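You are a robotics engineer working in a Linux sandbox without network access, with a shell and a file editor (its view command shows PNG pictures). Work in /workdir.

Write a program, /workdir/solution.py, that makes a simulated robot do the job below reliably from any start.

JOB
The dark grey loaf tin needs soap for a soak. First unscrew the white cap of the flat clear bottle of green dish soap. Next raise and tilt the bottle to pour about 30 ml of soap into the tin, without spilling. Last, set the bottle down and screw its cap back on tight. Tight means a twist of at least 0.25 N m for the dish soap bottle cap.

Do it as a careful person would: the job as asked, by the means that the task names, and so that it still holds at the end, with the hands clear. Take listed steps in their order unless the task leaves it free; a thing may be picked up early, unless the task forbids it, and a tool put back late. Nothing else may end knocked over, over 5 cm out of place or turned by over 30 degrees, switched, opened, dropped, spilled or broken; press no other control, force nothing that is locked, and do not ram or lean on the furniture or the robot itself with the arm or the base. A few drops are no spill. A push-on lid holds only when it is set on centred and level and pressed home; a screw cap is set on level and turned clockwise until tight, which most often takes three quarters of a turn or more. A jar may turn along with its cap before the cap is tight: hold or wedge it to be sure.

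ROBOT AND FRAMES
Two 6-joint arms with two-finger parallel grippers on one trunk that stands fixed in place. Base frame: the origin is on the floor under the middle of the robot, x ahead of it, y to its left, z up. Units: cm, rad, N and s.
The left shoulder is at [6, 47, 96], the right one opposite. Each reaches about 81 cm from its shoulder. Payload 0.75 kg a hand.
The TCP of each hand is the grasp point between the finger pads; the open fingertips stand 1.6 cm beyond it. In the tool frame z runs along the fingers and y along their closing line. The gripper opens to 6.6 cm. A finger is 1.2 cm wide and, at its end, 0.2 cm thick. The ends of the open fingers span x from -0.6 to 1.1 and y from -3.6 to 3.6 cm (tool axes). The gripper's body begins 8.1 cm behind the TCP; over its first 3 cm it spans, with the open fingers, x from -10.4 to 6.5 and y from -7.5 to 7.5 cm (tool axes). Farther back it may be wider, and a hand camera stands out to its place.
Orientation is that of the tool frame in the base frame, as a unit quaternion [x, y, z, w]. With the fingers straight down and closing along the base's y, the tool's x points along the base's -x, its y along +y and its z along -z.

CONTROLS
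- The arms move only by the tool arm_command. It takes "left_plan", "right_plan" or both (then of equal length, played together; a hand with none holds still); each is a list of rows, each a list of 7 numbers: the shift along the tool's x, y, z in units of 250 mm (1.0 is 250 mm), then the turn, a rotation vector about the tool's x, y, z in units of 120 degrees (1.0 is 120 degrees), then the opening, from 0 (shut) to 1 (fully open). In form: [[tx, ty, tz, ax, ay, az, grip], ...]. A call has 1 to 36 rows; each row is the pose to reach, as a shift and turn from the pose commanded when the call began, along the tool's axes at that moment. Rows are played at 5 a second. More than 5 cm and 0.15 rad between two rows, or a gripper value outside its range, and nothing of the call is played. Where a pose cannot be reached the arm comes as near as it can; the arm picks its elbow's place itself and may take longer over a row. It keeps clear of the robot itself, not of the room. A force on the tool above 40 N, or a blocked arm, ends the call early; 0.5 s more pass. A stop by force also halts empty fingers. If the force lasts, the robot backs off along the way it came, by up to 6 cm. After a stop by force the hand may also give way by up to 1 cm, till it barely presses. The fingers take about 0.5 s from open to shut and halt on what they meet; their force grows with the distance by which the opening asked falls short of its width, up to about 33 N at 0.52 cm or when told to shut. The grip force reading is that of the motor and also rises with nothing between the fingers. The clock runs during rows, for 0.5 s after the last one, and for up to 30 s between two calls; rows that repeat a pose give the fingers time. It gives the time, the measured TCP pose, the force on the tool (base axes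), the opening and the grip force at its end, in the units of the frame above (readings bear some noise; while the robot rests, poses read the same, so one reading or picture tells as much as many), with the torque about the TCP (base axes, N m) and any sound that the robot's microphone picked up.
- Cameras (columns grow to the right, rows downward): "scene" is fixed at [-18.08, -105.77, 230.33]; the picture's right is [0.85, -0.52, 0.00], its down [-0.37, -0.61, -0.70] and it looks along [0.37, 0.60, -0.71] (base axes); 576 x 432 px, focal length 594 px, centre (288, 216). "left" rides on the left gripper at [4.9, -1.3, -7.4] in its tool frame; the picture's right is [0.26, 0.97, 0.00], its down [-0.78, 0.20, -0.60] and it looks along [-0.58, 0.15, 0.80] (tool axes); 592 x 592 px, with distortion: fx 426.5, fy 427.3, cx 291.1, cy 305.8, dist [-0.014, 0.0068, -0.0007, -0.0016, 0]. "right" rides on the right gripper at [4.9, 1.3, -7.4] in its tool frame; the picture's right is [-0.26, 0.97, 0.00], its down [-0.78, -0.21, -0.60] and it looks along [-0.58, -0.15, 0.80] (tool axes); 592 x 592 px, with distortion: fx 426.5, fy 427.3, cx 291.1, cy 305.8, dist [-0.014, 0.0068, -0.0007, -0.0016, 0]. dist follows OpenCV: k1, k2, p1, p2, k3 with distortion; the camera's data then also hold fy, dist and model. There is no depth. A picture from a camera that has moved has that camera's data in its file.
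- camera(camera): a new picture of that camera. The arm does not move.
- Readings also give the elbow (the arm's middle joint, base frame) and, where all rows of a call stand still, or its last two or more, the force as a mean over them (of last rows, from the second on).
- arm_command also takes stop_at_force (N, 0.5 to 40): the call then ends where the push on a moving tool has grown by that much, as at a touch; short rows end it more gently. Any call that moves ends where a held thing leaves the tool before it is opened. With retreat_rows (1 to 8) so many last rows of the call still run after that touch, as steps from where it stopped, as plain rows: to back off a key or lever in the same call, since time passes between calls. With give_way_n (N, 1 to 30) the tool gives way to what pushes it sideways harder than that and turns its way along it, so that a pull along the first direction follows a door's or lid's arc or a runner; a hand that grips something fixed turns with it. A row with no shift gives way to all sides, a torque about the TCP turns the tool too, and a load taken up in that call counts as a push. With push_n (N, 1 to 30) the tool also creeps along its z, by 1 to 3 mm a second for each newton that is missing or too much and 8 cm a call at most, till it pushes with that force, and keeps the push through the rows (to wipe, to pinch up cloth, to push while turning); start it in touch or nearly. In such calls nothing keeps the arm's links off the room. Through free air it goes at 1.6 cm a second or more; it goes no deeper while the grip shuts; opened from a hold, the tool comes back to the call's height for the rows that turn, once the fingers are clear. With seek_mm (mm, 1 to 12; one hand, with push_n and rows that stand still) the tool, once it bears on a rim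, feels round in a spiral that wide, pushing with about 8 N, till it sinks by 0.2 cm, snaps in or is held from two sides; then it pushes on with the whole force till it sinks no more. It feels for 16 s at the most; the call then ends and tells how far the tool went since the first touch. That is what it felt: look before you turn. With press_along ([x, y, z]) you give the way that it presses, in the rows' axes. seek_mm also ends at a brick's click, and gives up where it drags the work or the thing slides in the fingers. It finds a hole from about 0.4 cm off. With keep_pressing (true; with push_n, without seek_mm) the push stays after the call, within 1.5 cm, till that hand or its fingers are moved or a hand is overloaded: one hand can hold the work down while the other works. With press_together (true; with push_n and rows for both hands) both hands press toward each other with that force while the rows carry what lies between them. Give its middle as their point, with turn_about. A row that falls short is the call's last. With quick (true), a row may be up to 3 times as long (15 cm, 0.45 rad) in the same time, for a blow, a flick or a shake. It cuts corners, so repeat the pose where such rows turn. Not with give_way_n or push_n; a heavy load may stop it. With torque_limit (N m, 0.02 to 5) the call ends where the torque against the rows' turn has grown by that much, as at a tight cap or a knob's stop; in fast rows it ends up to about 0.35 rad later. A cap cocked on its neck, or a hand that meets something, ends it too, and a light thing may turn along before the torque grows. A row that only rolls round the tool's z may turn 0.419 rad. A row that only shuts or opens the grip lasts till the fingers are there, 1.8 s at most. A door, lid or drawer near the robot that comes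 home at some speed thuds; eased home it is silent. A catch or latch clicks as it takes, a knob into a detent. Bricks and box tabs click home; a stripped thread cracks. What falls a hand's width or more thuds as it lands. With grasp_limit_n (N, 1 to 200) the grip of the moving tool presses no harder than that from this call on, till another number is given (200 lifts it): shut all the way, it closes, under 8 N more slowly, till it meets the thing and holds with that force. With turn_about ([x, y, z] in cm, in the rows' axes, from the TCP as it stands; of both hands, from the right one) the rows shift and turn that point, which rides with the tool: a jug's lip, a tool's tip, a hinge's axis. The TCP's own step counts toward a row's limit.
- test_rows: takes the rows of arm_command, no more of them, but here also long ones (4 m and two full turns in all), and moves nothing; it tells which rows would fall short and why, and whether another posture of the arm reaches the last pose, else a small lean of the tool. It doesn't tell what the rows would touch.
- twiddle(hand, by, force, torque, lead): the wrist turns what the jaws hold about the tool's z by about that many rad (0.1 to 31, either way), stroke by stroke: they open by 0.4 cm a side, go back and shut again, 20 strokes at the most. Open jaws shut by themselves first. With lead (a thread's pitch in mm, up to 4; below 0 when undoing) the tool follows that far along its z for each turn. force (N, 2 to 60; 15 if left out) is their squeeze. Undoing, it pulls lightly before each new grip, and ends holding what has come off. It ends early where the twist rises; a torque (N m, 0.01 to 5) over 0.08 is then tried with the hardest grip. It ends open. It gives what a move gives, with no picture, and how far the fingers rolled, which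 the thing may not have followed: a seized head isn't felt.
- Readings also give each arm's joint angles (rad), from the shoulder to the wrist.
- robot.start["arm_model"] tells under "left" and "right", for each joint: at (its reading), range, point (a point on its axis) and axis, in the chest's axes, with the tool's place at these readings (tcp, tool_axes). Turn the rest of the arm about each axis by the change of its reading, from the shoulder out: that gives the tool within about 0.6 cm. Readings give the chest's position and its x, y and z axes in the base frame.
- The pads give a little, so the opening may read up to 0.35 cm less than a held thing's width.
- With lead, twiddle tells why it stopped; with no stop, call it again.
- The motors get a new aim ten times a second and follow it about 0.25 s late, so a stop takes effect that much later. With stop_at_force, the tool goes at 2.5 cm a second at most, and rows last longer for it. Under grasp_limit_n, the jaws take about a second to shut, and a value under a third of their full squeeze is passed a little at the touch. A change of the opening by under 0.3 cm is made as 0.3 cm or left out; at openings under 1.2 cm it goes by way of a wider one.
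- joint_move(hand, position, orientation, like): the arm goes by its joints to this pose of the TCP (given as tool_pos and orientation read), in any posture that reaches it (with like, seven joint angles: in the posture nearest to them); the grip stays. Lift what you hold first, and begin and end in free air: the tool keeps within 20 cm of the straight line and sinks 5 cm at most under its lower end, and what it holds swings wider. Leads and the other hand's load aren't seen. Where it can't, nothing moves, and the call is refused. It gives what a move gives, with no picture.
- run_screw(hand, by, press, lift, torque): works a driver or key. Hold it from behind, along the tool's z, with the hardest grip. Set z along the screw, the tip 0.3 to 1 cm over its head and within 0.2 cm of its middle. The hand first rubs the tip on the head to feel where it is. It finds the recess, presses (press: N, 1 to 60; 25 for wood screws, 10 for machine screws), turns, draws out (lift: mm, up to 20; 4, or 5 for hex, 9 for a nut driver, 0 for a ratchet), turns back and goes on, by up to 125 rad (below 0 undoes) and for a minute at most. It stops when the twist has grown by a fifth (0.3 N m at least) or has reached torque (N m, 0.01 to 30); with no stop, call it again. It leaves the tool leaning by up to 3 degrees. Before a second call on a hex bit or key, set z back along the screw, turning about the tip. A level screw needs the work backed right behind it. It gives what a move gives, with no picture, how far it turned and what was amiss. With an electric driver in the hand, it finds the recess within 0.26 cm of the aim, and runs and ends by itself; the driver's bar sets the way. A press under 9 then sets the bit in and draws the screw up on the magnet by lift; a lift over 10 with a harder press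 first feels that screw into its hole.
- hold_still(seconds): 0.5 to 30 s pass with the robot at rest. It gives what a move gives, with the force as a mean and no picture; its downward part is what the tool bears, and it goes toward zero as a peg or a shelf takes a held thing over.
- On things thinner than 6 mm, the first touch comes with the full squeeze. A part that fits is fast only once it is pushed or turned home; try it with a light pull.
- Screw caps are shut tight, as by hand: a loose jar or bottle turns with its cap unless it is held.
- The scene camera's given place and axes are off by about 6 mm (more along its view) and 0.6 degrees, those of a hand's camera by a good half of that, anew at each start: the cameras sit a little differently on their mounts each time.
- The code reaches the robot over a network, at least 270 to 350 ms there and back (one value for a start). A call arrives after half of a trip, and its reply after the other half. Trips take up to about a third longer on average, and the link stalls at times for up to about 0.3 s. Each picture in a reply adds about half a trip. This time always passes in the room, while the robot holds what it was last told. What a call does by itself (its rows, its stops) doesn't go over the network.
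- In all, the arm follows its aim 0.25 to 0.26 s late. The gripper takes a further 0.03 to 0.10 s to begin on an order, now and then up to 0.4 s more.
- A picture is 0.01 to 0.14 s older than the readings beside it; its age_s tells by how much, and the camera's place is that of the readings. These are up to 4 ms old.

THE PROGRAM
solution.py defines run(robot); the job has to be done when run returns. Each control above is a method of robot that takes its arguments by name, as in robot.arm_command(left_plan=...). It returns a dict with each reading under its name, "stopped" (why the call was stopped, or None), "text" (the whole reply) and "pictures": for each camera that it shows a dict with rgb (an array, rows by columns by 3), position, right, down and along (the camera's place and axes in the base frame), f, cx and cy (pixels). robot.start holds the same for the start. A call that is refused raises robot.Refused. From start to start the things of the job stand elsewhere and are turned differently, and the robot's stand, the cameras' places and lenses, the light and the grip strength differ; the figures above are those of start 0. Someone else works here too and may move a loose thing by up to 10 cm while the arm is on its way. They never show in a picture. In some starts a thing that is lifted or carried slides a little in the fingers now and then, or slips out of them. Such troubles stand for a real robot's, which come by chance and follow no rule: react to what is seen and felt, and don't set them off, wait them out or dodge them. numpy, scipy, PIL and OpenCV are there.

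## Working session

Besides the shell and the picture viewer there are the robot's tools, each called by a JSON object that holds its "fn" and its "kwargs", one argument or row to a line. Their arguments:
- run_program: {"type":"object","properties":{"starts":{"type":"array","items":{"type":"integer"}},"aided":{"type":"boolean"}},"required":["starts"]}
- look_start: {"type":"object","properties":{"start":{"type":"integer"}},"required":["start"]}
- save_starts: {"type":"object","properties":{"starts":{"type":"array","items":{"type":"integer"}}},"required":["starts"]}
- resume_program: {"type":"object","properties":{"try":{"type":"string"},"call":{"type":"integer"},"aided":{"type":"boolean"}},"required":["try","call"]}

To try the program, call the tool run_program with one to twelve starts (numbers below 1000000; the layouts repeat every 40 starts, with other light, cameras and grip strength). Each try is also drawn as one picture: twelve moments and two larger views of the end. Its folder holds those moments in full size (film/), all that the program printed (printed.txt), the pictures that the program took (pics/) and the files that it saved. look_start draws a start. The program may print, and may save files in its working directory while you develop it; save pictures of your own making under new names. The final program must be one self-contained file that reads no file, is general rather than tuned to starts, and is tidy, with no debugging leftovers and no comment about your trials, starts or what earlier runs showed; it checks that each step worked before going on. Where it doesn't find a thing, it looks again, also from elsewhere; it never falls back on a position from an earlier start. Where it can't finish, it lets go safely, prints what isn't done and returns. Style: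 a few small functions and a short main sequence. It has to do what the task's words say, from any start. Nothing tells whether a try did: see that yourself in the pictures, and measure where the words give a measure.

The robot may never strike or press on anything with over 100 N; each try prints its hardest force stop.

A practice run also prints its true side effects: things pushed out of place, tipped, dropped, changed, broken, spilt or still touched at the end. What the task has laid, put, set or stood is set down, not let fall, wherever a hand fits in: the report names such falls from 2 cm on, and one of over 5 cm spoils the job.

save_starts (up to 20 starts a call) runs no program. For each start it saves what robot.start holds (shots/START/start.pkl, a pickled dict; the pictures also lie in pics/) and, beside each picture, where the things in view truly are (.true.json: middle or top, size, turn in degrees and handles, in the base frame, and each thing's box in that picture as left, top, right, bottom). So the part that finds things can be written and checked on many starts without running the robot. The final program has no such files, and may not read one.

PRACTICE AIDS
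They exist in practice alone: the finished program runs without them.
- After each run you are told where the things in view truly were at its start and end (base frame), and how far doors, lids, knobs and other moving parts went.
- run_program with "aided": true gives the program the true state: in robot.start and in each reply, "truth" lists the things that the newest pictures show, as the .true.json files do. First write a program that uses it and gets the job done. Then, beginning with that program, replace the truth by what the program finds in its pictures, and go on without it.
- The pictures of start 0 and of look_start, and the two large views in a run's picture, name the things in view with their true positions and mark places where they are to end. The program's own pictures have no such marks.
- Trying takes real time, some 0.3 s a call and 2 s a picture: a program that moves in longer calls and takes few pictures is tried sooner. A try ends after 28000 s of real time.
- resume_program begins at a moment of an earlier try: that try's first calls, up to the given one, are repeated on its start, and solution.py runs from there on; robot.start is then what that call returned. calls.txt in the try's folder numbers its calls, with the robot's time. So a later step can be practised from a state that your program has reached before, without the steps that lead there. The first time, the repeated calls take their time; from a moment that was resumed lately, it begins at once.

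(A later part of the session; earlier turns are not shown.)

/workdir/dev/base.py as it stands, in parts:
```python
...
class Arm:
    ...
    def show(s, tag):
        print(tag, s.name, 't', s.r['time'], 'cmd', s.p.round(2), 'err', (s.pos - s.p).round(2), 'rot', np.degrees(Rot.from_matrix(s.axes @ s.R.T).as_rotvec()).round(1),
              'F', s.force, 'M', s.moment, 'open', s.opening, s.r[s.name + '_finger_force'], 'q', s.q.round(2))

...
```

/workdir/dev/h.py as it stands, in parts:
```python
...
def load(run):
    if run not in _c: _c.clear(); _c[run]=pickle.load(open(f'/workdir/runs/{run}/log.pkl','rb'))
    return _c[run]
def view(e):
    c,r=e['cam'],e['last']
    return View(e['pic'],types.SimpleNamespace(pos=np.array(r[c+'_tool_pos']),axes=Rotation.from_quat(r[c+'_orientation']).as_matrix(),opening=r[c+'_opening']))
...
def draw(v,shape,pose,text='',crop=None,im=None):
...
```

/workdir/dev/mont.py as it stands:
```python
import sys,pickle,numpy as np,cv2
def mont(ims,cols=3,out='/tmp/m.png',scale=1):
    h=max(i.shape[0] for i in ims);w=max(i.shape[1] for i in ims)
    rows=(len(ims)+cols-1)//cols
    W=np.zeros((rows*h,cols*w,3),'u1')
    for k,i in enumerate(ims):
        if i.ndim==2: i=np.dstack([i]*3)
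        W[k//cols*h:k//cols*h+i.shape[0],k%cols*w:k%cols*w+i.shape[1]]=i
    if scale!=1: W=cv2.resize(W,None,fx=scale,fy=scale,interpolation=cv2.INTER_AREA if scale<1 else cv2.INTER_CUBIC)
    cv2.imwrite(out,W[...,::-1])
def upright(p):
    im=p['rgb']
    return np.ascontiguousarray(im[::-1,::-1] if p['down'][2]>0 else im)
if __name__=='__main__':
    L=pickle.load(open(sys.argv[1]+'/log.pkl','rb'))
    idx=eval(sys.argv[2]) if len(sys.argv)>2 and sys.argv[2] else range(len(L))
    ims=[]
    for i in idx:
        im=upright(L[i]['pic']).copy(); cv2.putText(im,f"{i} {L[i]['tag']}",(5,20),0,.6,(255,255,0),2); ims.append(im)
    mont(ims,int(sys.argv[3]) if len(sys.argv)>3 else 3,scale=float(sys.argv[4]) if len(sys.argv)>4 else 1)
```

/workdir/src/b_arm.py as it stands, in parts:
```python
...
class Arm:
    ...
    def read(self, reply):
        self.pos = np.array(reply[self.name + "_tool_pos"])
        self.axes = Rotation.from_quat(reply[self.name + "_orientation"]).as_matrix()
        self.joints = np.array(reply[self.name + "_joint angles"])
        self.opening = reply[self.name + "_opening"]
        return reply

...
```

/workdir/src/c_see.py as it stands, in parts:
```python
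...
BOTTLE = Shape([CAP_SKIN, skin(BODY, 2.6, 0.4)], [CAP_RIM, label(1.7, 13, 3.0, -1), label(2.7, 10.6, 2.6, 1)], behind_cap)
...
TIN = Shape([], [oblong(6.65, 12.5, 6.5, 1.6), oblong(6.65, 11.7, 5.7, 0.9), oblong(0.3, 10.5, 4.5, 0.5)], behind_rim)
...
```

```bash
cd /workdir; for s in 2 9 13 16 18 30 31; do echo == $s; grep -B400 Traceback runs/019_start$s/out.txt | tail -5 | head -4| sed 's/  */ /g; s/\[ /[/g; s/, /,/g; s/ C\[.*//; s/ F\[[^]]*\]//' | cut -c1-170; done; cat > /tmp/a.py <<'E'
exec(open('/workdir/dev/h.py').read())
ims=[]
for s in (2,9,13,16,18,30,31):
    e=load(f'019_start{s}')[-1]; v=view(e); nm,pose,fit,g,sp=e['fits'][-1]
    ims.append(cv2.resize(draw(v,BOTTLE,pose,f'{s} {fit:.2f}'),(400,400),interpolation=cv2.INTER_AREA))
mont(ims,4)
E
python /tmp/a.py
```

```text
== 2
51 139s l go<square_up [33.44 21.2 115.31] o6.6 q[0.77 0.1 1.13 -0.03 1.89 -0.75] Mz-0.09 B[34.2,21.6,100.7] y66 t0
52 146s l go<close_in<over_cap<square_up [24.65 29.47 118.49] o6.6 q[0.76 -0.27 1.43 -0.01 1.97 1.4 ] Mz-0.07 B[34.2,21.6,100.7] y66 t0
53 PIC8 left close_in<over_cap<square_up
 FIT BOTTLE 0.22 [37.7 19.05 90.75 68.08 1.35 -1.71] err[3.5 -2.55 0.75] yaw2 MISS
== 9
 FIT BOTTLE 0.63 [30.71 20.76 90.32 47.52 -2.41 2.29] err[-0.49 -0.24 0.32] yaw-12
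69 216s l go<close_in<over_cap<square_up [21.84 28.71 117.41] o6.58 q[0.87 -0.32 1.51 -0.01 1.95 1.4 ] Mz-0.01 B[31.2,21.0,100.7] y60 t0
70 PIC17 left close_in<over_cap<square_up
 FIT BOTTLE 0.06 [29.12 11.92 89.81 303.88 0.32 -1.19] err[-2.08 -9.08 -0.19] yaw64 MISS
== 13
51 149s l go<close_in<over_cap<square_up [26.11 26.38 117.51] o6.6 q[0.83 -0.18 1.38 -0.04 1.93 0.2 ] Mz-0.06 B[31.9,21.6,100.7] y74 t0
52 153s l go<close_in<over_cap<square_up [23.44 28.9 118.04] o6.6 q[0.81 -0.29 1.46 -0.01 1.96 1.4 ] Mz-0.02 B[31.9,21.6,100.7] y74 t0
53 PIC8 left close_in<over_cap<square_up
 FIT BOTTLE 0.20 [29.66 15.33 89.95 285.82 1.56 1.59] err[-2.24 -6.27 -0.05] yaw32 MISS
== 16
43 122s l go<park<square_up [25.08 39.7 120.71] o6.6 q[0.37 -0.41 1.46 -0.01 2.05 0. ] Mz-0.05 B[41.9,21.4,100.7] y6 t0
44 126s l go<close_in<over_cap<square_up [30.34 29.31 117.6 ] o6.6 q[0.63 -0.12 1.31 -0.01 1.96 1.4 ] Mz-0.06 B[41.9,21.4,100.7] y6 t0
45 PIC7 left close_in<over_cap<square_up
 FIT BOTTLE 0.25 [33.4 21.51 89.43 113.97 0.49 -1.19] err[-8.5 0.11 -0.57] yaw-72 MISS
== 18
 FIT BOTTLE 0.29 [23.59 23.22 90.16 73.55 0.09 -3.61] err[-10.11 0.22 0.16] yaw3 MISS
59 173s l go<close_in<over_cap<square_up [16.5 34.87 117.14] o6.59 q[0.87 -0.58 1.71 -0.01 2. 1.41] Mz0.01 B[33.7,23.0,100.7] y71 t0
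60 PIC10 left close_in<over_cap<square_up
 FIT BOTTLE 0.29 [15.81 29.12 90.31 224.57 -1.17 -4. ] err[-17.89 6.12 0.31] yaw-26 MISS
== 30
 FIT BOTTLE 0.52 [41.3 25.54 90.04 16.56 2.72 -2.36] err[11.6 7.94 0.04] yaw-55 MISS
88 279s l go<close_in<over_cap<square_up [41.61 25.42 114.21] o6.58 q[0.55 0.26 0.94 -0.01 1.93 1.4 ] Mz0.05 B[29.7,17.6,100.7] y72 t0
89 PIC22 left close_in<over_cap<square_up
 FIT BOTTLE 0.22 [39.93 22.59 89.77 -28.97 0.67 0.47] err[10.23 4.99 -0.23] yaw79 MISS
== 31
75 208s l go<square_up [21.27 26.62 114.42] o6.59 q[0.9 -0.36 1.66 0.04 1.76 -1.4 ] Mz-0.06 B[30.4,23.8,100.7] y-112 t0
76 216s l go<close_in<over_cap<square_up [13.89 36.18 117.51] o6.59 q[0.95 -0.65 1.73 -0.01 2.05 1.41] Mz-0.06 B[30.4,23.8,100.7] y-112 t0
77 PIC15 left close_in<over_cap<square_up
 FIT BOTTLE 0.29 [9.7 35.74 90.51 29.77 4.33 1.84] err[-20.7 11.94 0.51] yaw-38 MISS
```

View /tmp/m.png

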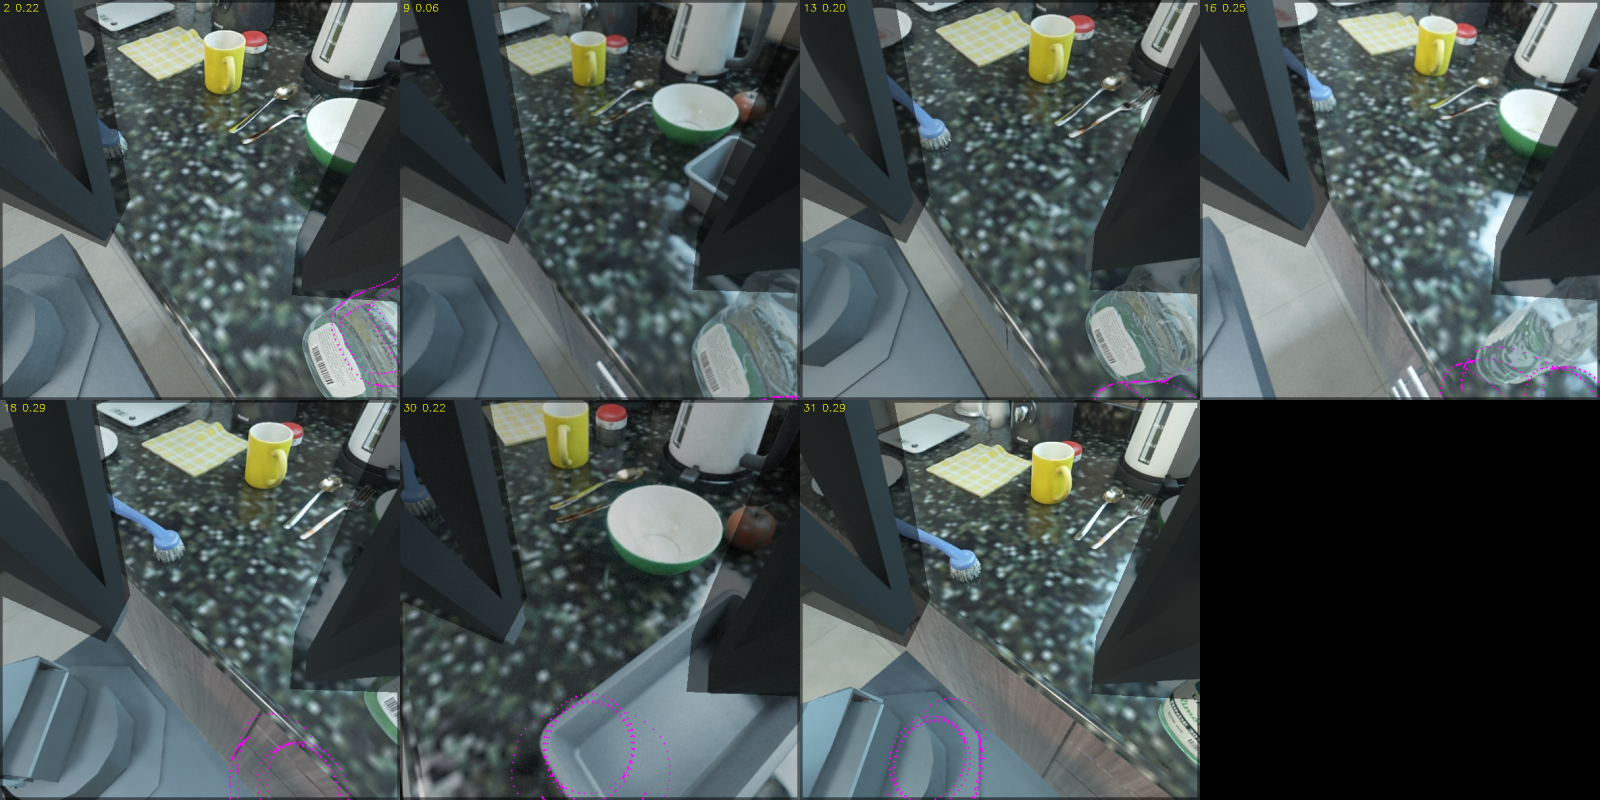

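```bash
cd /workdir && cat > dev/show.sh <<'E'
# show.sh RUN PATTERN [after] [width]
grep -E -A${3:-0} "$2" runs/$1/out.txt | grep -v '^--' | sed 's/ q\[[^]]*\]//; s/  */ /g; s/\[ /[/g; s/, /,/g; s/np.float64//g; s/ Mz[-0-9.]*//; s/\. /,/g; s/\.\]/]/' | cut -c1-${4:-150}
E
echo == 0; sh dev/show.sh 019_start0 "FIT TIN|aim_mouth.*\[" 0 100 | tail -32; echo == 37; sh dev/show.sh 019_start37 "." 0 110 | head -8; echo == 39; sh dev/show.sh 019_start39 "raise_bottle|set_down|aim_mouth.*\[|FIT TIN|NOTE" 0 135 | sed 's/ C\[.*//'
```

```text
== 0
106 315s l go<overview<find_tin<aim_mouth<pour [37.96 24.62 133.91] o2.94 F[13,-7,18] B[58.9,9.0,109
 FIT TIN 0.17 [77.95 35.5 89.83 1.78 1.41 -2.18] err[20.55 14.6 -0.17] yaw-7 MISS
108 318s l go<overview<find_tin<aim_mouth<pour [43.09 33.38 135.02] o2.94 F[2,-1,-0] B[58.9,9.0,109.
 FIT TIN 0.43 [51.35 11.14 89.88 -82.54 0.56 3.44] err[-6.05 -9.76 -0.12] yaw88 MISS
110 322s l go<overview<find_tin<aim_mouth<pour [30,18.7 133.62] o2.94 F[-3,7,-14] B[58.9,9.0,109.3] 
 FIT TIN 0.45 [62.27 4.93 89.71 38.95 -0.95 -4.94] err[4.87 -15.97 -0.29] yaw30 MISS
112 326s l go<overview<find_tin<aim_mouth<pour [37.49 25.13 134.72] o2.94 F[-9,4,-14] B[58.9,9.0,109
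 FIT TIN 0.63 [57.81 19.97 89.75 9.02 -1.02 6.29] err[0.41 -0.93 -0.25] yaw0
114 328s r go<aim_mouth<pour [59.59 7.26 108.6 ] o3.89 F[3,3,-8] B[59.6,8.3,109.4] y-157 t59 C[38.5,
115 330s r rest<aim_mouth<pour [59.55 7.37 108.64] o3.89 F[5,7,-2] B[59.6,8.4,109.4] y-156 t59 C[38.
116 337s l go<watch_tin<aim_mouth<pour [46.76 25.78 124.72] o2.94 F[-17,7,-21] B[59.6,8.4,109.3] y-1
117 343s l go<watch_tin<aim_mouth<pour [52.03 28.5 116.81] o2.94 F[-8,2,-4] B[59.6,8.4,109.3] y-156 
118 344s l rest<watch_tin<aim_mouth<pour [52.21 28.83 116.82] o2.94 F[-7,2,-6] B[59.6,8.4,109.4] y-1
 FIT TIN 0.76 [55.88 21.3 89.75 9.38 -2.64 0.79] err[-1.52 0.4 -0.25] yaw0
120 347s r go<aim_mouth<pour [58.54 8.72 108.33] o3.89 F[-15,-20,3] B[58.5,9.8,109.1] y-155 t59 C[52
121 348s r rest<aim_mouth<pour [58.54 8.76 108.24] o3.89 F[10,13,-3] B[58.5,9.8,109.0] y-155 t60 C[5
122 350s l go<watch_tin<aim_mouth<pour [50.23 29.78 118.46] o2.94 F[20,-6,12] B[58.5,9.8,109.0] y-15
123 351s l rest<watch_tin<aim_mouth<pour [50.33 30.2 118.39] o2.94 F[5,-2,4] B[58.5,9.8,109.0] y-155
 FIT TIN 0.14 [53.7 9.89 89.24 11.31 1.47 -0.4 ] err[-3.7 -11.01 -0.76] yaw2 MISS
125 360s l go<overview<find_tin<aim_mouth<pour [43.82 26.5 127.92] o2.94 F[16,-7,20] B[58.5,9.8,108.
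126 366s l go<overview<find_tin<aim_mouth<pour [37.6 25.44 134.5 ] o2.94 F[2,-1,-5] B[58.5,9.8,108.9
 FIT TIN 0.61 [57.86 20.88 89.6 8.34 -2.24 6.28] err[0.46 -0.02 -0.4 ] yaw-1
128 369s r go<aim_mouth<pour [58.93 8.19 107.89] o3.89 F[19,24,-8] B[58.9,9.2,108.7] y-156 t59 C[38.
129 370s r go<aim_mouth<pour [58.89 8.14 108.24] o3.89 F[17,22,-9] B[58.9,9.2,109.0] y-155 t60 C[38.
130 371s r rest<aim_mouth<pour [58.91 8.12 108,] o3.89 F[9,12,-4] B[58.9,9.2,108.8] y-156 t60 C[38.4
131 378s l go<watch_tin<aim_mouth<pour [46.42 26.22 124.74] o2.94 F[-17,6,-19] B[58.9,9.1,108.9] y-1
132 385s l go<watch_tin<aim_mouth<pour [51.97 29.18 116.82] o2.94 F[-15,3,-11] B[58.9,9.1,109.0] y-1
133 386s l rest<watch_tin<aim_mouth<pour [52.08 29.37 116.8 ] o2.94 F[0,-1,2] B[58.9,9.1,109.0] y-15
 FIT TIN 0.14 [52.82 10.24 89.4 12.5 0.1 -0.4 ] err[-4.58 -10.66 -0.6 ] yaw4 MISS
135 395s l go<overview<find_tin<aim_mouth<pour [45.21 25.6 126.6 ] o2.94 F[13,-6,12] B[58.9,9.1,109.
136 401s l go<overview<find_tin<aim_mouth<pour [37.98 25.06 134.17] o2.94 F[9,-5,13] B[58.9,9.1,109.
 FIT TIN 0.63 [58.2 20.27 89.95 8.86 -1.35 6.88] err[0.8 -0.63 -0.05] yaw-0
== 37
1 7s l go<overview<find_tin<pull_tin [38.03 29.07 131,] o6.59 F[-9,7,-16] B[57.9,-1.5,100.7] y-76 t0 C[57.9,-1
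2 10s l go<overview<find_tin<pull_tin [37.32 24.8 134.84] o6.59 F[-8,7,-18] B[57.9,-1.5,100.7] y-76 t0 C[57.9,
3 PIC0 left overview<find_tin<pull_tin
 FIT TIN 0.84 [53.6 24.21 89.64 -10.75 3.34 0.93] err[1.6 0.91 -0.36] yaw0
4 17s l go<pull_tin [41.97 26.43 102.02] o6.59 F[3,-2,8] B[57.9,-1.5,100.7] y-76 t0 C[57.9,-1.5,110.8] y-75 t0
5 19s l go<pull_tin [42.24 26.45 97.62] o6.56 F[5,-4,31] B[57.9,-1.5,100.7] y-76 t0 C[57.9,-1.5,110.8] y-75 t0
6 21s l go<pull_tin [42.2 26.43 97.63] o6.59 F[-7,4,-2] B[57.9,-1.5,100.7] y-76 t0 C[57.9,-1.5,110.8] y-75 t0 
Traceback (most recent call last):
== 39
 FIT TIN 0.81 [53.35 -0.91 89.95 -88.94 -0.41 3.62] err[1.35 -0.31 -0.05] yaw2
 FIT TIN 0.83 [53.81 -0.85 89.88 90.88 -0.6 4.21] err[1.81 -0.25 -0.12] yaw2
 NOTE choose_spot spot=[34.25 21,90,] room=((3.3653444361963523),(26.25)) 
 NOTE hold_bottle offset=[-2.72 -0.51 0,] 
98 278s r go<raise_bottle [34.49 20.51 101.34] o3.86 F[2,4,-9] B[37.4,20.4,100.8] y-116 t2
99 280s r go<raise_bottle [34.26 20.35 102.05] o3.86 F[8,23,-8] B[37.1,20.3,101.5] y-116 t3
100 281s r go<raise_bottle [34.31 20.39 102.19] o3.86 F[-8,-21,2] B[37.2,20.3,101.6] y-116 t2
101 283s r go<raise_bottle [34.17 20.52 108.85] o3.86 F[4,7,-9] B[36.9,20.5,108.3] y-115 t2
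102 286s r go<hold_high<raise_bottle [31.39 13.82 118.38] o3.86 F[9,22,3] B[33.8,13.7,117.5] y-114 t19
103 293s r go<aim_mouth<pour [54.39 -12.3 111.57] o3.86 F[12,12,-4] B[57.2,-14.5,111.8] y-167 t6
104 296s r go<aim_mouth<pour [54.5 -12.29 110.75] o3.86 F[1,-1,5] B[57.3,-14.3,111.1] y-168 t24
105 298s r go<aim_mouth<pour [54.45 -12.25 108.5 ] o3.86 F[1,1,5] B[57.2,-14.3,108.9] y-169 t54
106 299s r rest<aim_mouth<pour [54.49 -12.37 108.38] o3.86 F[3,2,-4] B[57.2,-14.4,108.7] y-169 t54
107 303s l go<watch_tin<aim_mouth<pour [49.03 6.33 108.81] o2.87 F[-17,16,-10] B[57.2,-14.4,108.7] y-169 t54
108 304s l rest<watch_tin<aim_mouth<pour [49.1 6.38 108.72] o2.87 F[11,-10,9] B[57.2,-14.4,108.7] y-169 t54
 FIT TIN 0.61 [53.37 0.67 89.37 91.74 0.08 2.7 ] err[0.87 0.57 -0.63] yaw3
110 307s r go<aim_mouth<pour [54.17 -10.85 108.55] o3.86 F[-10,-11,-1] B[56.9,-12.8,108.9] y-168 t55
111 308s r rest<aim_mouth<pour [54.18 -10.89 108.48] o3.86 F[3,3,-2] B[57.0,-12.9,108.8] y-168 t54
112 310s l go<watch_tin<aim_mouth<pour [47.82 9.08 110.63] o2.87 F[24,-22,13] B[57.0,-12.9,108.8] y-168 t54
113 311s l rest<watch_tin<aim_mouth<pour [47.76 9.31 110.38] o2.87 F[16,-14,11] B[57.0,-12.9,108.8] y-168 t54
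 FIT TIN 0.61 [53.18 0.64 89.43 91.88 0.39 2.25] err[0.68 0.54 -0.57] yaw3
 NOTE pour soap=30.48 tilt=103.0 inside=[0,0,0] 
171 366s l go<park<set_down [24.05 37.45 120.42] o2.87 F[8,-6,11] B[57.0,-13.0,108.9] y-169 t55
172 368s r go<set_down [54.14 -10.57 110.96] o3.86 F[2,2,-9] B[57.0,-12.6,111.2] y-167 t25
173 371s r go<set_down [53.97 -10.68 111.07] o3.86 F[11,11,-5] B[56.8,-12.8,111.3] y-166 t5
174 379s r go<hold_high<set_down [43.54 6.04 115.31] o3.84 F[-11,-13,-3] B[46.4,5.5,115.9] y-132 t164
175 384s r go<hold_high<set_down [32.79 13.45 117.39] o3.77 F[-10,-18,-8] B[34.8,13.8,117.7] y-113 t32
176 386s r go<hold_high<set_down [32,13.82 117.52] o3.77 F[-10,-18,-8] B[34.0,14.2,117.8] y-112 t20
177 394s r go<set_down [32.67 18,114.54] o3.77 F[-13,-15,-1] B[35.0,18.5,116.0] y-114 t175
178 395s r go<set_down [32.72 18.08 114.45] o3.77 F[-11,-15,-1] B[35.0,18.6,116.0] y-114 t178
179 399s r go<set_down [32.87 18.37 115.4 ] o3.77 F[-7,-10,1] B[35.7,18.5,116.7] y-114 t153
180 400s r go<set_down [33.35 18.22 115.36] o3.77 F[0,-1,4] B[35.9,18.4,116.7] y-114 t174
181 405s r go<set_down [36.58 17.36 114.57] o3.77 F[-8,-12,2] B[39.9,17.2,115.2] y-112 t91
182 407s r go<set_down [36.98 16.89 112.34] o3.77 F[12,22,4] B[39.6,17.1,113.4] y-117 t136
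183 410s r go<set_down [37.54 16.01 111.03] o3.77 F[-2,-5,-8] B[40.2,16.3,111.9] y-116 t123
184 411s r go<set_down [37.59 15.88 110.88] o3.77 F[-2,-3,-9] B[40.2,16.2,111.7] y-117 t130
185 413s r go<set_down [37.67 15.55 110.96] o3.77 F[2,5,-2] B[40.3,15.8,111.8] y-115 t114
186 415s r go<set_down [37.67 15.29 111.73] o3.77 F[-4,-8,-9] B[40.1,15.7,112.5] y-117 t129
187 417s r go<set_down [38.03 14.64 111.84] o3.77 F[-3,-3,-5] B[40.5,15.0,112.6] y-114 t118
188 418s r go<set_down [37.67 14.64 111.65] o3.77 F[-5,-8,-9] B[40.1,15.1,112.4] y-116 t127
189 420s r go<set_down [38.26 13.62 111.56] o3.77 F[-3,-2,-6] B[40.7,14.1,112.2] y-113 t111
190 422s r go<set_down [37.43 13.64 112.02] o3.77 F[-6,-11,-8] B[39.7,14.2,112.6] y-115 t122
191 423s r go<set_down [37.72 12.93 112.1 ] o3.77 F[-8,-12,-9] B[40.0,13.5,112.7] y-114 t115
192 425s r go<set_down [37.51 12.81 112.38] o3.77 F[-7,-14,-10] B[39.7,13.5,112.9] y-115 t121
193 427s r go<set_down [37.8 11.88 112.89] o3.72 F[4,8,8] B[40.5,12.5,113.5] y-111 t109
194 428s r lower<set_down [37.06 11.68 113.64] o3.72 F[-14,-25,-12] B[39.7,12.4,114.3] y-114 t117
195 432s r lower<set_down [38.88 8.76 108.82] o3.72 F[12,16,1] B[41.7,9.2,109.0] y-99 t79
196 433s r lower<set_down [39.49 8.33 109.47] o3.72 F[-8,-9,-7] B[42.3,8.8,109.7] y-100 t79
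197 434s r rest<set_down [37.32 8.85 114.94] o3.72 F[-7,-11,-5] B[39.6,9.5,115.1] y-104 t96
198 436s r fingers<grip_waist<set_down [37.36 8.84 114.92] o6.59 F[1,-2,2] B[40.1,20.6,92.4] y-71 t90
199 437s r go<grip_waist<set_down [37.13 9.09 114.25] o6.59 F[-6,-8,-4] B[40.0,20.9,92.2] y-72 t90
200 438s r go<grip_waist<set_down [36.88 8.91 114.87] o6.59 F[-6,-9,-3] B[40.0,20.9,92.2] y-72 t90
201 439s r go<grip_waist<set_down [36.91 8.96 114.29] o6.59 F[5,6,4] B[40.0,20.9,92.2] y-72 t90
202 440s r go<grip_waist<set_down [36.61 8.78 115.03] o6.59 F[-2,-3,0] B[40.0,20.9,92.2] y-72 t90
203 441s r go<grip_waist<set_down [36.45 8.68 114.79] o6.59 F[-3,-3,-1] B[40.0,20.9,92.2] y-72 t90
204 442s r go<grip_waist<set_down [36.44 8.65 114.76] o6.59 F[-3,-2,-1] B[40.0,20.9,92.2] y-72 t90
205 444s r go<grip_waist<set_down [36.52 8.36 114.69] o6.59 F[-1,-1,0] B[40.0,20.9,92.2] y-72 t90
206 445s r fingers<grip_waist<set_down [36.6 8.32 114.68] o0.0 F[-2,-2,1] B[40.0,20.9,92.2] y-72 t90
207 446s r rest<grip_waist<set_down [36.58 8.28 114.65] o0.0 F[-1,-2,-1] B[40.0,20.9,92.2] y-72 t90
 job.set_down()
 File "solution.py",line 736,in set_down
```

```bash
cd /workdir && cat > /tmp/a.py <<'E'
exec(open('/workdir/dev/h.py').read())
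ims=[]
for s in (0,17,25,39):
    L=load(f'019_start{s}'); es=[e for e in L if 'watch' in e['tag']]
    for e in (es[0],es[-1]):
        v=view(e); nm,pose,fit,g,sp=e['fits'][-1]
        ims.append(cv2.resize(draw(v,TIN,pose,f'{s} {fit:.2f}'),(400,400),interpolation=cv2.INTER_AREA))
mont(ims,4)
E
python /tmp/a.py
```

```text
(no output)
```

View /tmp/m.png

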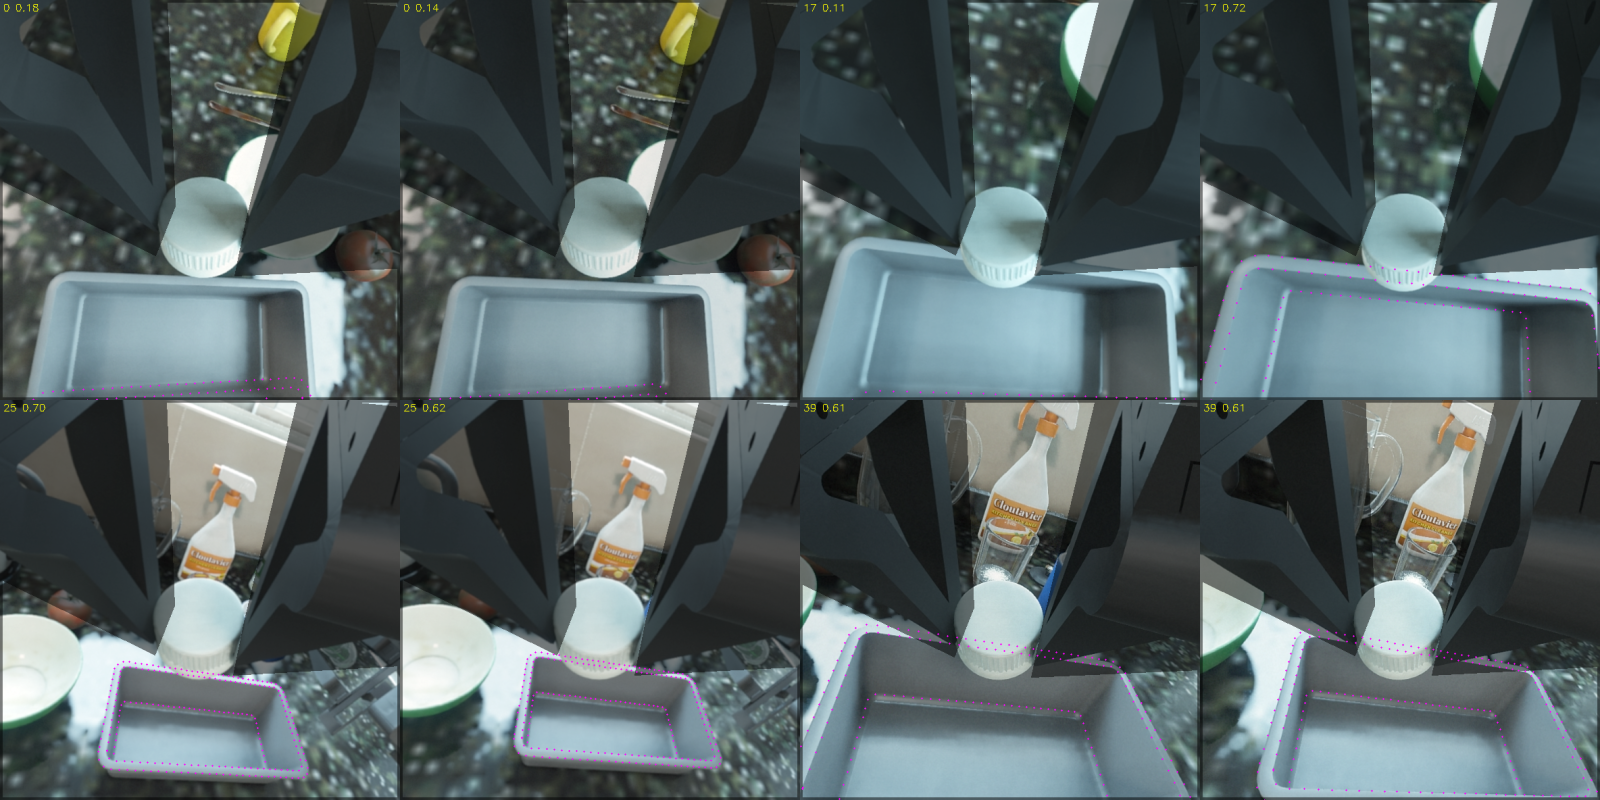

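```bash
cd /workdir && for s in 39 25 17 0; do echo == $s; grep -E " r (go|rest|roll)<(raise_bottle|hold_high|aim_mouth|set_down)|r go<grip_waist<hold" runs/019_start$s/out.txt | sed 's/  */ /g; s/\[ /[/g; s/, /,/g; s/ C\[.*//; s/ F\[.*y-*[0-9]*//; s/ o[0-9.]*//' | awk '{k=$4; if (k!=p || $4 ~ /aim|set_down/) print; p=k}' | head -17 | cut -c1-130; done; sh dev/show.sh 019_start39 "FIT BOTTLE" 0 | tail -9
```

```text
== 39
72 213s r go<grip_waist<hold_bottle [34.25 20.45 101.29] q[1.18 0.81 1.18 0.07 -0.49 -0.11] t0
98 278s r go<raise_bottle [34.49 20.51 101.34] q[1.18 0.81 1.17 0.07 -0.45 -0.12] t2
102 286s r go<hold_high<raise_bottle [31.39 13.82 118.38] q[1.18 0.38 1.14 -0.04 0.3 0.03] t19
103 293s r go<aim_mouth<pour [54.39 -12.3 111.57] q[0.78 0.29 1.73 -2.33 0.71 2.45] t6
104 296s r go<aim_mouth<pour [54.5 -12.29 110.75] q[0.78 0.29 1.74 -2.33 0.69 1.94] t24
105 298s r go<aim_mouth<pour [54.45 -12.25 108.5 ] q[0.78 0.33 1.77 -2.4 0.76 1.5 ] t54
106 299s r rest<aim_mouth<pour [54.49 -12.37 108.38] q[0.78 0.33 1.77 -2.38 0.76 1.5 ] t54
110 307s r go<aim_mouth<pour [54.17 -10.85 108.55] q[0.8 0.35 1.74 -2.38 0.75 1.48] t55
111 308s r rest<aim_mouth<pour [54.18 -10.89 108.48] q[0.8 0.35 1.74 -2.37 0.75 1.48] t54
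172 368s r go<set_down [54.14 -10.57 110.96] q[0.8 0.32 1.7 -2.33 0.7 1.93] t25
173 371s r go<set_down [53.97 -10.68 111.07] q[0.81 0.31 1.71 -2.33 0.7 2.44] t5
174 379s r go<hold_high<set_down [43.54 6.04 115.31] q[0.98 0.35 1.45 -2.71 0.23 -0.23] t164
175 384s r go<hold_high<set_down [32.79 13.45 117.39] q[1.15 0.38 1.18 -3.06 -0.24 -2.77] t32
176 386s r go<hold_high<set_down [32. 13.82 117.52] q[1.16 0.39 1.15 -3.07 -0.29 -3.01] t20
177 394s r go<set_down [32.67 18. 114.54] q[1.18 0.54 1.11 -2.85 -0.01 -0.43] t175
178 395s r go<set_down [32.72 18.08 114.45] q[1.18 0.54 1.11 -2.82 -0.01 -0.39] t178
179 399s r go<set_down [32.87 18.37 115.4 ] q[1.17 0.55 1.05 -2.78 -0.08 0.06] t153
== 25
67 203s r go<grip_waist<hold_bottle [34.48 20.29 99.93] q[1.16 0.82 1.19 -0.07 -0.47 0.01] t0
95 270s r go<raise_bottle [34.59 20.37 101.17] q[1.16 0.8 1.18 -0.09 -0.44 0.02] t2
98 276s r go<hold_high<raise_bottle [31.04 13.86 118.94] q[1.18 0.37 1.13 -0.02 0.3 0.01] t17
99 281s r go<aim_mouth<pour [59. 7.97 110.2 ] q[0.92 0.97 0.55 -1.56 0.48 1.52] t3
100 283s r go<aim_mouth<pour [58.9 8.06 111.49] q[0.92 0.97 0.53 -1.56 0.47 1.01] t26
101 285s r go<aim_mouth<pour [59.04 7.9 108.57] q[0.92 0.97 0.62 -1.71 0.48 0.66] t56
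102 286s r rest<aim_mouth<pour [59.04 7.89 108.47] q[0.92 0.96 0.63 -1.72 0.48 0.66] t56
106 293s r go<aim_mouth<pour [58.2 8.44 108.48] q[0.94 0.95 0.65 -1.72 0.48 0.67] t57
107 294s r rest<aim_mouth<pour [58.2 8.39 108.11] q[0.94 0.95 0.66 -1.74 0.48 0.68] t57
164 348s r go<set_down [58.02 8.31 111.51] q[0.94 0.94 0.58 -1.59 0.48 1.03] t27
165 351s r go<set_down [58.16 8.56 109.62] q[0.94 0.95 0.6 -1.59 0.47 1.55] t3
166 356s r go<hold_high<set_down [30.94 13.95 118.38] q[1.19 0.38 1.12 -0.04 0.33 0.03] t19
167 358s r go<set_down [34.48 20.19 107.77] q[1.16 0.71 1.12 -0.12 -0.28 0.07] t2
168 360s r go<set_down [34.7 20.09 103.01] q[1.16 0.77 1.18 -0.09 -0.41 0.03] t2
172 367s r rest<set_down [34.97 20.18 100.09] q[1.15 0.83 1.19 -0.09 -0.5 0.02] t0
== 17
74 227s r go<grip_waist<hold_bottle [40.14 22.01 100.4 ] q[1.1 0.97 0.87 -0.09 -0.29 0.16] t0
101 294s r go<raise_bottle [39.89 22.18 101.05] q[1.11 0.96 0.86 -0.07 -0.26 0.15] t2
104 300s r go<hold_high<raise_bottle [34.21 12.34 118.9 ] q[1.13 0.37 1.14 -0.03 0.3 0.01] t17
105 306s r go<aim_mouth<pour [63.46 2.99 110.5 ] q[0.82 0.93 0.56 -1.26 0.44 1.32] t3
106 308s r go<aim_mouth<pour [63.39 3.12 110.65] q[0.82 0.93 0.56 -1.26 0.43 0.8 ] t31
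107 310s r go<aim_mouth<pour [63.39 2.98 108.27] q[0.82 0.91 0.67 -1.48 0.41 0.53] t61
108 311s r rest<aim_mouth<pour [63.41 2.91 108.21] q[0.82 0.91 0.68 -1.48 0.41 0.52] t61
115 335s r go<aim_mouth<pour [63.16 3.29 108.42] q[0.83 0.92 0.65 -1.44 0.42 0.48] t62
116 336s r rest<aim_mouth<pour [63.17 3.29 108.42] q[0.83 0.92 0.65 -1.44 0.42 0.47] t62
121 354s r go<aim_mouth<pour [63.21 3.38 108.35] q[0.83 0.93 0.65 -1.46 0.41 0.5 ] t61
122 355s r rest<aim_mouth<pour [63.2 3.39 108.28] q[0.83 0.93 0.65 -1.44 0.42 0.47] t61
175 412s r go<set_down [62.76 3.76 111.28] q[0.83 0.93 0.54 -1.24 0.44 0.78] t32
176 414s r go<set_down [62.73 3.95 110.43] q[0.84 0.93 0.56 -1.26 0.43 1.32] t3
177 419s r go<hold_high<set_down [34.19 12.36 119.09] q[1.13 0.37 1.13 -0.02 0.32 0.01] t16
178 422s r go<set_down [39.7 22.16 108.4 ] q[1.11 0.89 0.75 -0.26 -0.08 0.34] t1
179 424s r go<set_down [39.74 22.21 103.78] q[1.11 0.93 0.84 -0.12 -0.22 0.19] t1
183 431s r rest<set_down [39.92 22.07 100.54] q[1.11 0.97 0.88 -0.09 -0.31 0.16] t1
== 0
66 208s r go<grip_waist<hold_bottle [37.23 21.44 100.1 ] q[1.16 0.91 1.03 0.16 -0.42 -0.19] t0
94 276s r go<raise_bottle [37.11 21.46 100.46] q[1.16 0.89 1.03 0.18 -0.39 -0.21] t3
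97 282s r go<hold_high<raise_bottle [32.6 13.1 118.6] q[1.16 0.37 1.14 -0.03 0.31 0.02] t19
98 288s r go<aim_mouth<pour [59.25 7.8 110.89] q[0.91 0.95 0.58 -1.6 0.43 1.57] t0
99 290s r go<aim_mouth<pour [59.02 7.94 110.6 ] q[0.92 0.95 0.58 -1.61 0.44 1.07] t29
100 292s r go<aim_mouth<pour [58.94 7.98 108.36] q[0.92 0.94 0.67 -1.79 0.45 0.74] t59
101 293s r rest<aim_mouth<pour [58.95 7.94 108.09] q[0.92 0.94 0.68 -1.77 0.45 0.72] t59
114 328s r go<aim_mouth<pour [59.59 7.26 108.6 ] q[0.9 0.94 0.67 -1.77 0.44 0.71] t59
115 330s r rest<aim_mouth<pour [59.55 7.37 108.64] q[0.9 0.94 0.67 -1.77 0.44 0.71] t59
120 347s r go<aim_mouth<pour [58.54 8.72 108.33] q[0.93 0.96 0.64 -1.73 0.44 0.67] t59
121 348s r rest<aim_mouth<pour [58.54 8.76 108.24] q[0.93 0.96 0.63 -1.72 0.44 0.65] t60
128 369s r go<aim_mouth<pour [58.93 8.19 107.89] q[0.92 0.96 0.66 -1.76 0.45 0.7 ] t59
129 370s r go<aim_mouth<pour [58.89 8.14 108.24] q[0.92 0.95 0.67 -1.76 0.43 0.7 ] t60
130 371s r rest<aim_mouth<pour [58.91 8.12 108. ] q[0.92 0.95 0.67 -1.75 0.43 0.69] t60
 FIT BOTTLE 0.58 [36.99 20.99 89.8 207.82 -0.02 2.57] err[0.39 0.39 -0.2 ] yaw5
 FIT BOTTLE 0.59 [37,21.55 89.87 246,0.83 2.02] err[0.2 0.95 -0.13] yaw2
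 FIT BOTTLE 0.58 [36.79 20.91 89.84 63.84 1.76 1.64] err[-0.01 0.31 -0.16] yaw-0
 FIT BOTTLE 0.57 [37.14 21.04 89.89 68.37 -0.21 2.49] err[0.34 0.44 -0.11] yaw4
 FIT BOTTLE 0.79 [34.06 20.17 91.16 246.63 2.32 -3.43] err[-2.74 -0.43 1.16] yaw3
 FIT BOTTLE 0.76 [34.25 20.47 91.14 246.09 2.1 -3.58] err[-2.55 -0.13 1.14] yaw2
 FIT BOTTLE 0.61 [37.47 21.31 89.87 250.69 1.21 1.86] err[0.17 1.11 -0.13] yaw7
 FIT BOTTLE 0.56 [37.63 20.63 89.72 245.4 1.7 2.8 ] err[0.33 0.33 -0.28] yaw1
 FIT BOTTLE 0.50 [37.49 20.32 89.68 247.09 2.04 3.48] err[0.19 0.02 -0.32] yaw3
```

```bash
cd /workdir && for s in 17 25 39; do echo == $s; sh dev/show.sh 019_start$s "SOAP|NOTE pour" | grep -v "SOAP 0.0" | sed 's/ SOAP//; s/ score.*//' | tr '\n' ';'; echo; done; for s in 17 25; do echo == $s;  sh dev/show.sh 019_start$s "seat_cap|tighten|FIT (CAP|OPEN)|NOTE over" 0 400| sed 's/ y-*[0-9]* t\([0-9]*\) C/t\1 C/; s/<seat_cap//; s/<tighten//; s/(left hand): the//; s/by the amount.*//' | grep -v "fingers\|rest\|PIC" | cut -c1-140; done; grep -E "tighten" runs/019_start{17,25}/out.txt | grep stopped | grep -o "Mz[-0-9.]*"; echo == 9; sh dev/show.sh 019_start9 "FIT BOTTLE|roll<" | sed 's/.*FIT BOTTLE//; s/\[.*B\[/B[/' | cut -c1-95
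```

```text
== 17
 0.2 r0.45 c[-3.8 0.4]; 5.7 r2.44 c[-4.2 1.2]; 15.5 r4.18 c[-3.8 1.2]; 17.2 r4.44 c[-4.2 1.2]; 17.2 r4.44 c[-4.2 1.2]; 17.5 r4.49 c[-4.2 1.2]; 23.7 r5.39 c[-3.8 1.2]; 27.8 r5.99 c[-3.8 1.2]; NOTE pour soap=27.804000000000002 tilt=97.0 inside=[-3.5 -1,0,] ;
== 25
 2.3 r1.56 c[-1.8 -0.4]; 9.4 r3.16 c[-1.8 -0.4]; 8.6 r3.01 c[-1.8 -0.4]; 8.6 r3.01 c[-1.8 -0.4]; 17.6 r4.40 c[-1.8 -0.8]; 25.9 r5.58 c[-1.8 -0.8]; 27.1 r5.77 c[-1.8 -0.8]; NOTE pour soap=27.108 tilt=100.0 inside=[-2,0,0] ;
== 39
 1.5 r1.26 c[-1.8 -2,]; 10.3 r3.61 c[-1.4 -2.4]; 10.9 r3.72 c[-1.4 -2.4]; 11.5 r3.85 c[-1.4 -2.4]; 19.7 r5.49 c[-1.4 -2.8]; 29.2 r6.87 c[-1.4 -2.8]; 30.5 r7.05 c[-1.4 -2.8]; NOTE pour soap=30.48 tilt=103.0 inside=[0,0,0] ;
== 17
189 446s l go [30.29 29.23 118.56] o2.88 F[-6,5,-7] B[37.8,23.6,100.8]t3 C[30.3,29.2,116.3] y-172 t2 
190 447s l go<over_neck [34.85 25.74 115.26] o2.88 F[-11,10,-12] B[37.8,23.6,100.8]t3 C[34.8,25.7,113.0] y-172 t2 
 FIT CAP 0.65 [34.98 25.47 92.57 0,1,-2.32] err[0.08 -0.23 0.37] yaw-8
 FIT OPEN 0.42 [37.13 23.2 90.25 69.44 1.32 -1.7 ] err[-0.67 -0.4 0.15] yaw1
 NOTE over_neck seat=[37.24 23.76 112.28] [37.05 23.53 112.95]
192 450s l go [37.23 23.72 115.93] o2.88 F[-14,12,-16] B[37.8,23.6,100.8]t3 C[37.2,23.7,113.7] y-172 t2 
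193 452s l go [37.48 23.52 114.57] o2.88 F[16,-11,14] B[37.8,23.6,100.8]t3 C[37.5,23.5,112.3] y-172 t2 
194 453s l go [37.17 23.59 114.73] o2.88 F[16,-12,14] B[37.7,23.6,100.8]t3 C[37.2,23.6,112.5] y-172 t2 
195 454s l go [37.1 23.64 114.8 ] o2.88 F[4,-3,-4] B[37.7,23.6,100.8]t3 C[37.2,23.6,112.6] y-172 t2 
196 456s l go [37.14 23.62 114.87] o2.88 F[-1,1,-10] B[37.8,23.6,100.8]t3 C[37.2,23.6,112.6] y-172 t2 
197 458s l bear_down [37.13 23.6 114.49] o2.88 F[13,-10,11] B[37.7,23.6,100.8]t3 C[37.2,23.6,112.3] y-172 t3 
198 462s l bear_down<stir [37.14 23.63 113.4 ] o2.88 F[3,-3,-0] B[37.8,23.6,100.8]t3 C[37.2,23.6,111.2] y-172 t3 
199 466s l roll [37.08 23.62 113.22] o2.88 F[12,-11,15] B[37.7,23.6,100.8]t3 C[37.2,23.5,111.0] y20 t3 
200 470s l roll [37.14 23.78 113.13] o2.88 F[-3,3,-4] B[37.8,23.6,100.8]t3 C[37.2,23.6,110.9] y-84 t3 stopped in row 14  torque grew 
203 476s l roll [37.22 23.79 113.17] o5.28 F[11,-8,7] B[37.8,23.6,100.8]t3 C[37.2,23.7,110.9] y-84 t3 
205 479s l roll [37.21 23.84 113.19] o2.88 F[-1,2,1] B[37.8,23.6,100.8]t3 C[37.2,23.8,110.9] y-81 t3 stopped in row 3  torque grew 
== 25
179 383s l go [30.67 24.92 118.75] o2.91 F[-11,13,-15] B[35.9,19.6,100.8]t4 C[30.6,25.0,117.6] y-173 t3 
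180 384s l go<over_neck [34.23 21.61 114.88] o2.91 F[-14,12,-13] B[35.9,19.6,100.8]t4 C[34.2,21.7,113.8] y-173 t3 
 FIT CAP 0.72 [34.12 21.55 92.88 0,2.06 0.64] err[-0.08 -0.05 -0.12] yaw-7
 FIT OPEN 0.43 [34.86 19.48 89.84 71.12 1.94 -3.74] err[-1.04 -0.12 -0.26] yaw3
 NOTE over_neck seat=[36.47 19.59 111.82] [35.22 19.64 111.82]
182 387s l go [35.24 19.9 114.67] o2.91 F[-16,15,-16] B[35.9,19.6,100.8]t4 C[35.2,19.9,113.6] y-173 t3 
183 388s l go [35.54 19.5 113.37] o2.91 F[17,-16,17] B[35.9,19.6,100.8]t4 C[35.5,19.5,112.3] y-173 t3 
184 390s l go [35.28 19.68 113.45] o2.91 F[15,-14,9] B[35.9,19.6,100.8]t4 C[35.2,19.7,112.3] y-172 t4 
185 391s l go [35.41 19.64 113.85] o2.91 F[-0,-1,-7] B[35.9,19.6,100.8]t4 C[35.3,19.7,112.8] y-172 t3 
186 392s l go [35.46 19.79 114.01] o2.91 F[16,-16,14] B[35.9,19.6,100.8]t4 C[35.4,19.8,112.9] y-172 t2 
187 395s l bear_down [35.34 19.92 113.48] o2.91 F[16,-15,17] B[35.9,19.6,100.8]t4 C[35.3,19.9,112.4] y-172 t2 
188 398s l bear_down<stir [35.33 19.97 113.47] o2.91 F[6,-6,7] B[35.9,19.7,100.8]t4 C[35.3,20.0,112.4] y-172 t1 
189 401s l bear_down<stir [35.16 20.04 113.46] o2.91 F[9,-11,15] B[35.8,19.7,100.8]t5 C[35.1,20.0,112.3] y-172 t1 
190 405s l bear_down<stir [35.23 20.21 112.57] o2.91 F[8,-8,9] B[35.9,19.7,100.8]t5 C[35.2,20.2,111.5] y-172 t2 
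191 410s l roll [35.26 20.26 112.42] o2.91 F[8,-8,10] B[35.9,19.7,100.8]t4 C[35.3,20.2,111.3] y19 t3 
192 414s l roll [35.36 20.2 112.36] o2.91 F[12,-10,15] B[35.9,19.7,100.8]t4 C[35.3,20.2,111.3] y-133 t1 
195 420s l roll [35.48 20.46 112.19] o5.3 F[-1,1,2] B[35.9,19.7,100.8]t4 C[35.3,20.1,111.2] y-134 t4 
197 426s l roll [35.45 20.24 112.03] o2.94 F[5,-6,10] B[35.7,19.8,100.8]t3 C[35.4,20.2,111.0] y66 t2 
200 432s l roll [35.57 20.55 111.68] o5.33 F[-1,2,-1] B[35.7,19.8,100.8]t3 C[35.4,20.2,111.0] y65 t3 
202 437s l roll [35.63 20.4 111.62] o2.88 F[-2,4,-4] B[35.8,19.8,100.8]t3 C[35.6,20.3,110.9] y-38 t3 stopped in row 13  torque grew 
205 441s l roll [35.79 20.55 111.63] o5.27 F[10,-10,7] B[35.8,19.8,100.8]t3 C[35.5,20.3,110.9] y-38 t3 
207 444s l roll [35.62 20.44 111.65] o2.91 F[-3,4,-0] B[35.8,19.8,100.8]t3 C[35.6,20.4,110.9] y-46 t3 stopped in row 3  torque grew 
Mz-0.36
Mz-0.56
Mz-0.4
Mz-0.6
== 9
 0.78 [60.68 -27.71 89.88 4.27 1.03 1.54] err[9.28 -24.91 -0.12] yaw-31 MISS
 0.61 [63.57 -14.95 89.66 340.26 4.34 5.76] err[12.17 -12.15 -0.34] yaw-55 MISS
 0.32 [62.5 -12.27 90.54 24.16 -0.85 2.07] err[11.1 -9.47 0.54] yaw-11 MISS
 0.69 [63.38 -26.45 90.11 -0.06 0.74 -0.06] err[11.98 -23.65 0.11] yaw-35 MISS
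 0.37 [60.93 -28.57 89.46 172.27 4.61 -1.48] err[9.53 -25.77 -0.54] yaw-43 MISS
 0.45 [52.44 -33.74 89.27 17.03 -1.87 -3.21] err[1.04 -30.94 -0.73] yaw-18 MISS
 0.28 [55.02 -32.62 89.61 164.85 3.3 1.61] err[3.62 -29.82 -0.39] yaw-50 MISS
 0.66 [50.31 -3.98 90.33 27.92 4.17 -0.17] err[-1.09 -1.18 0.33] yaw-7
 0.68 [50.77 -4.18 90.48 216.01 4.85 0.65] err[-0.63 -1.38 0.48] yaw1
 0.70 [51.08 -3.93 90.59 34.21 4.64 0.72] err[-0.32 -1.13 0.59] yaw-1
 0.35 [23.56 22.84 90.28 50.53 -2.67 -2.6 ] err[-7.64 1.84 0.28] yaw-9 MISS
 0.38 [22.27 21.43 89.56 271.51 0.55 -1.71] err[-8.93 0.43 -0.44] yaw32 MISS
 0.29 [22.23 23.12 89.55 264.06 -0.86 6.24] err[-8.97 2.12 -0.45] yaw24 MISS
 0.36 [28.99 19.55 89.68 54.45 -0.95 1.91] err[-2.21 -1.45 -0.32] yaw-6
 0.63 [30.71 20.76 90.32 47.52 -2.41 2.29] err[-0.49 -0.24 0.32] yaw-12
 0.06 [29.12 11.92 89.81 303.88 0.32 -1.19] err[-2.08 -9.08 -0.19] yaw64 MISS
```

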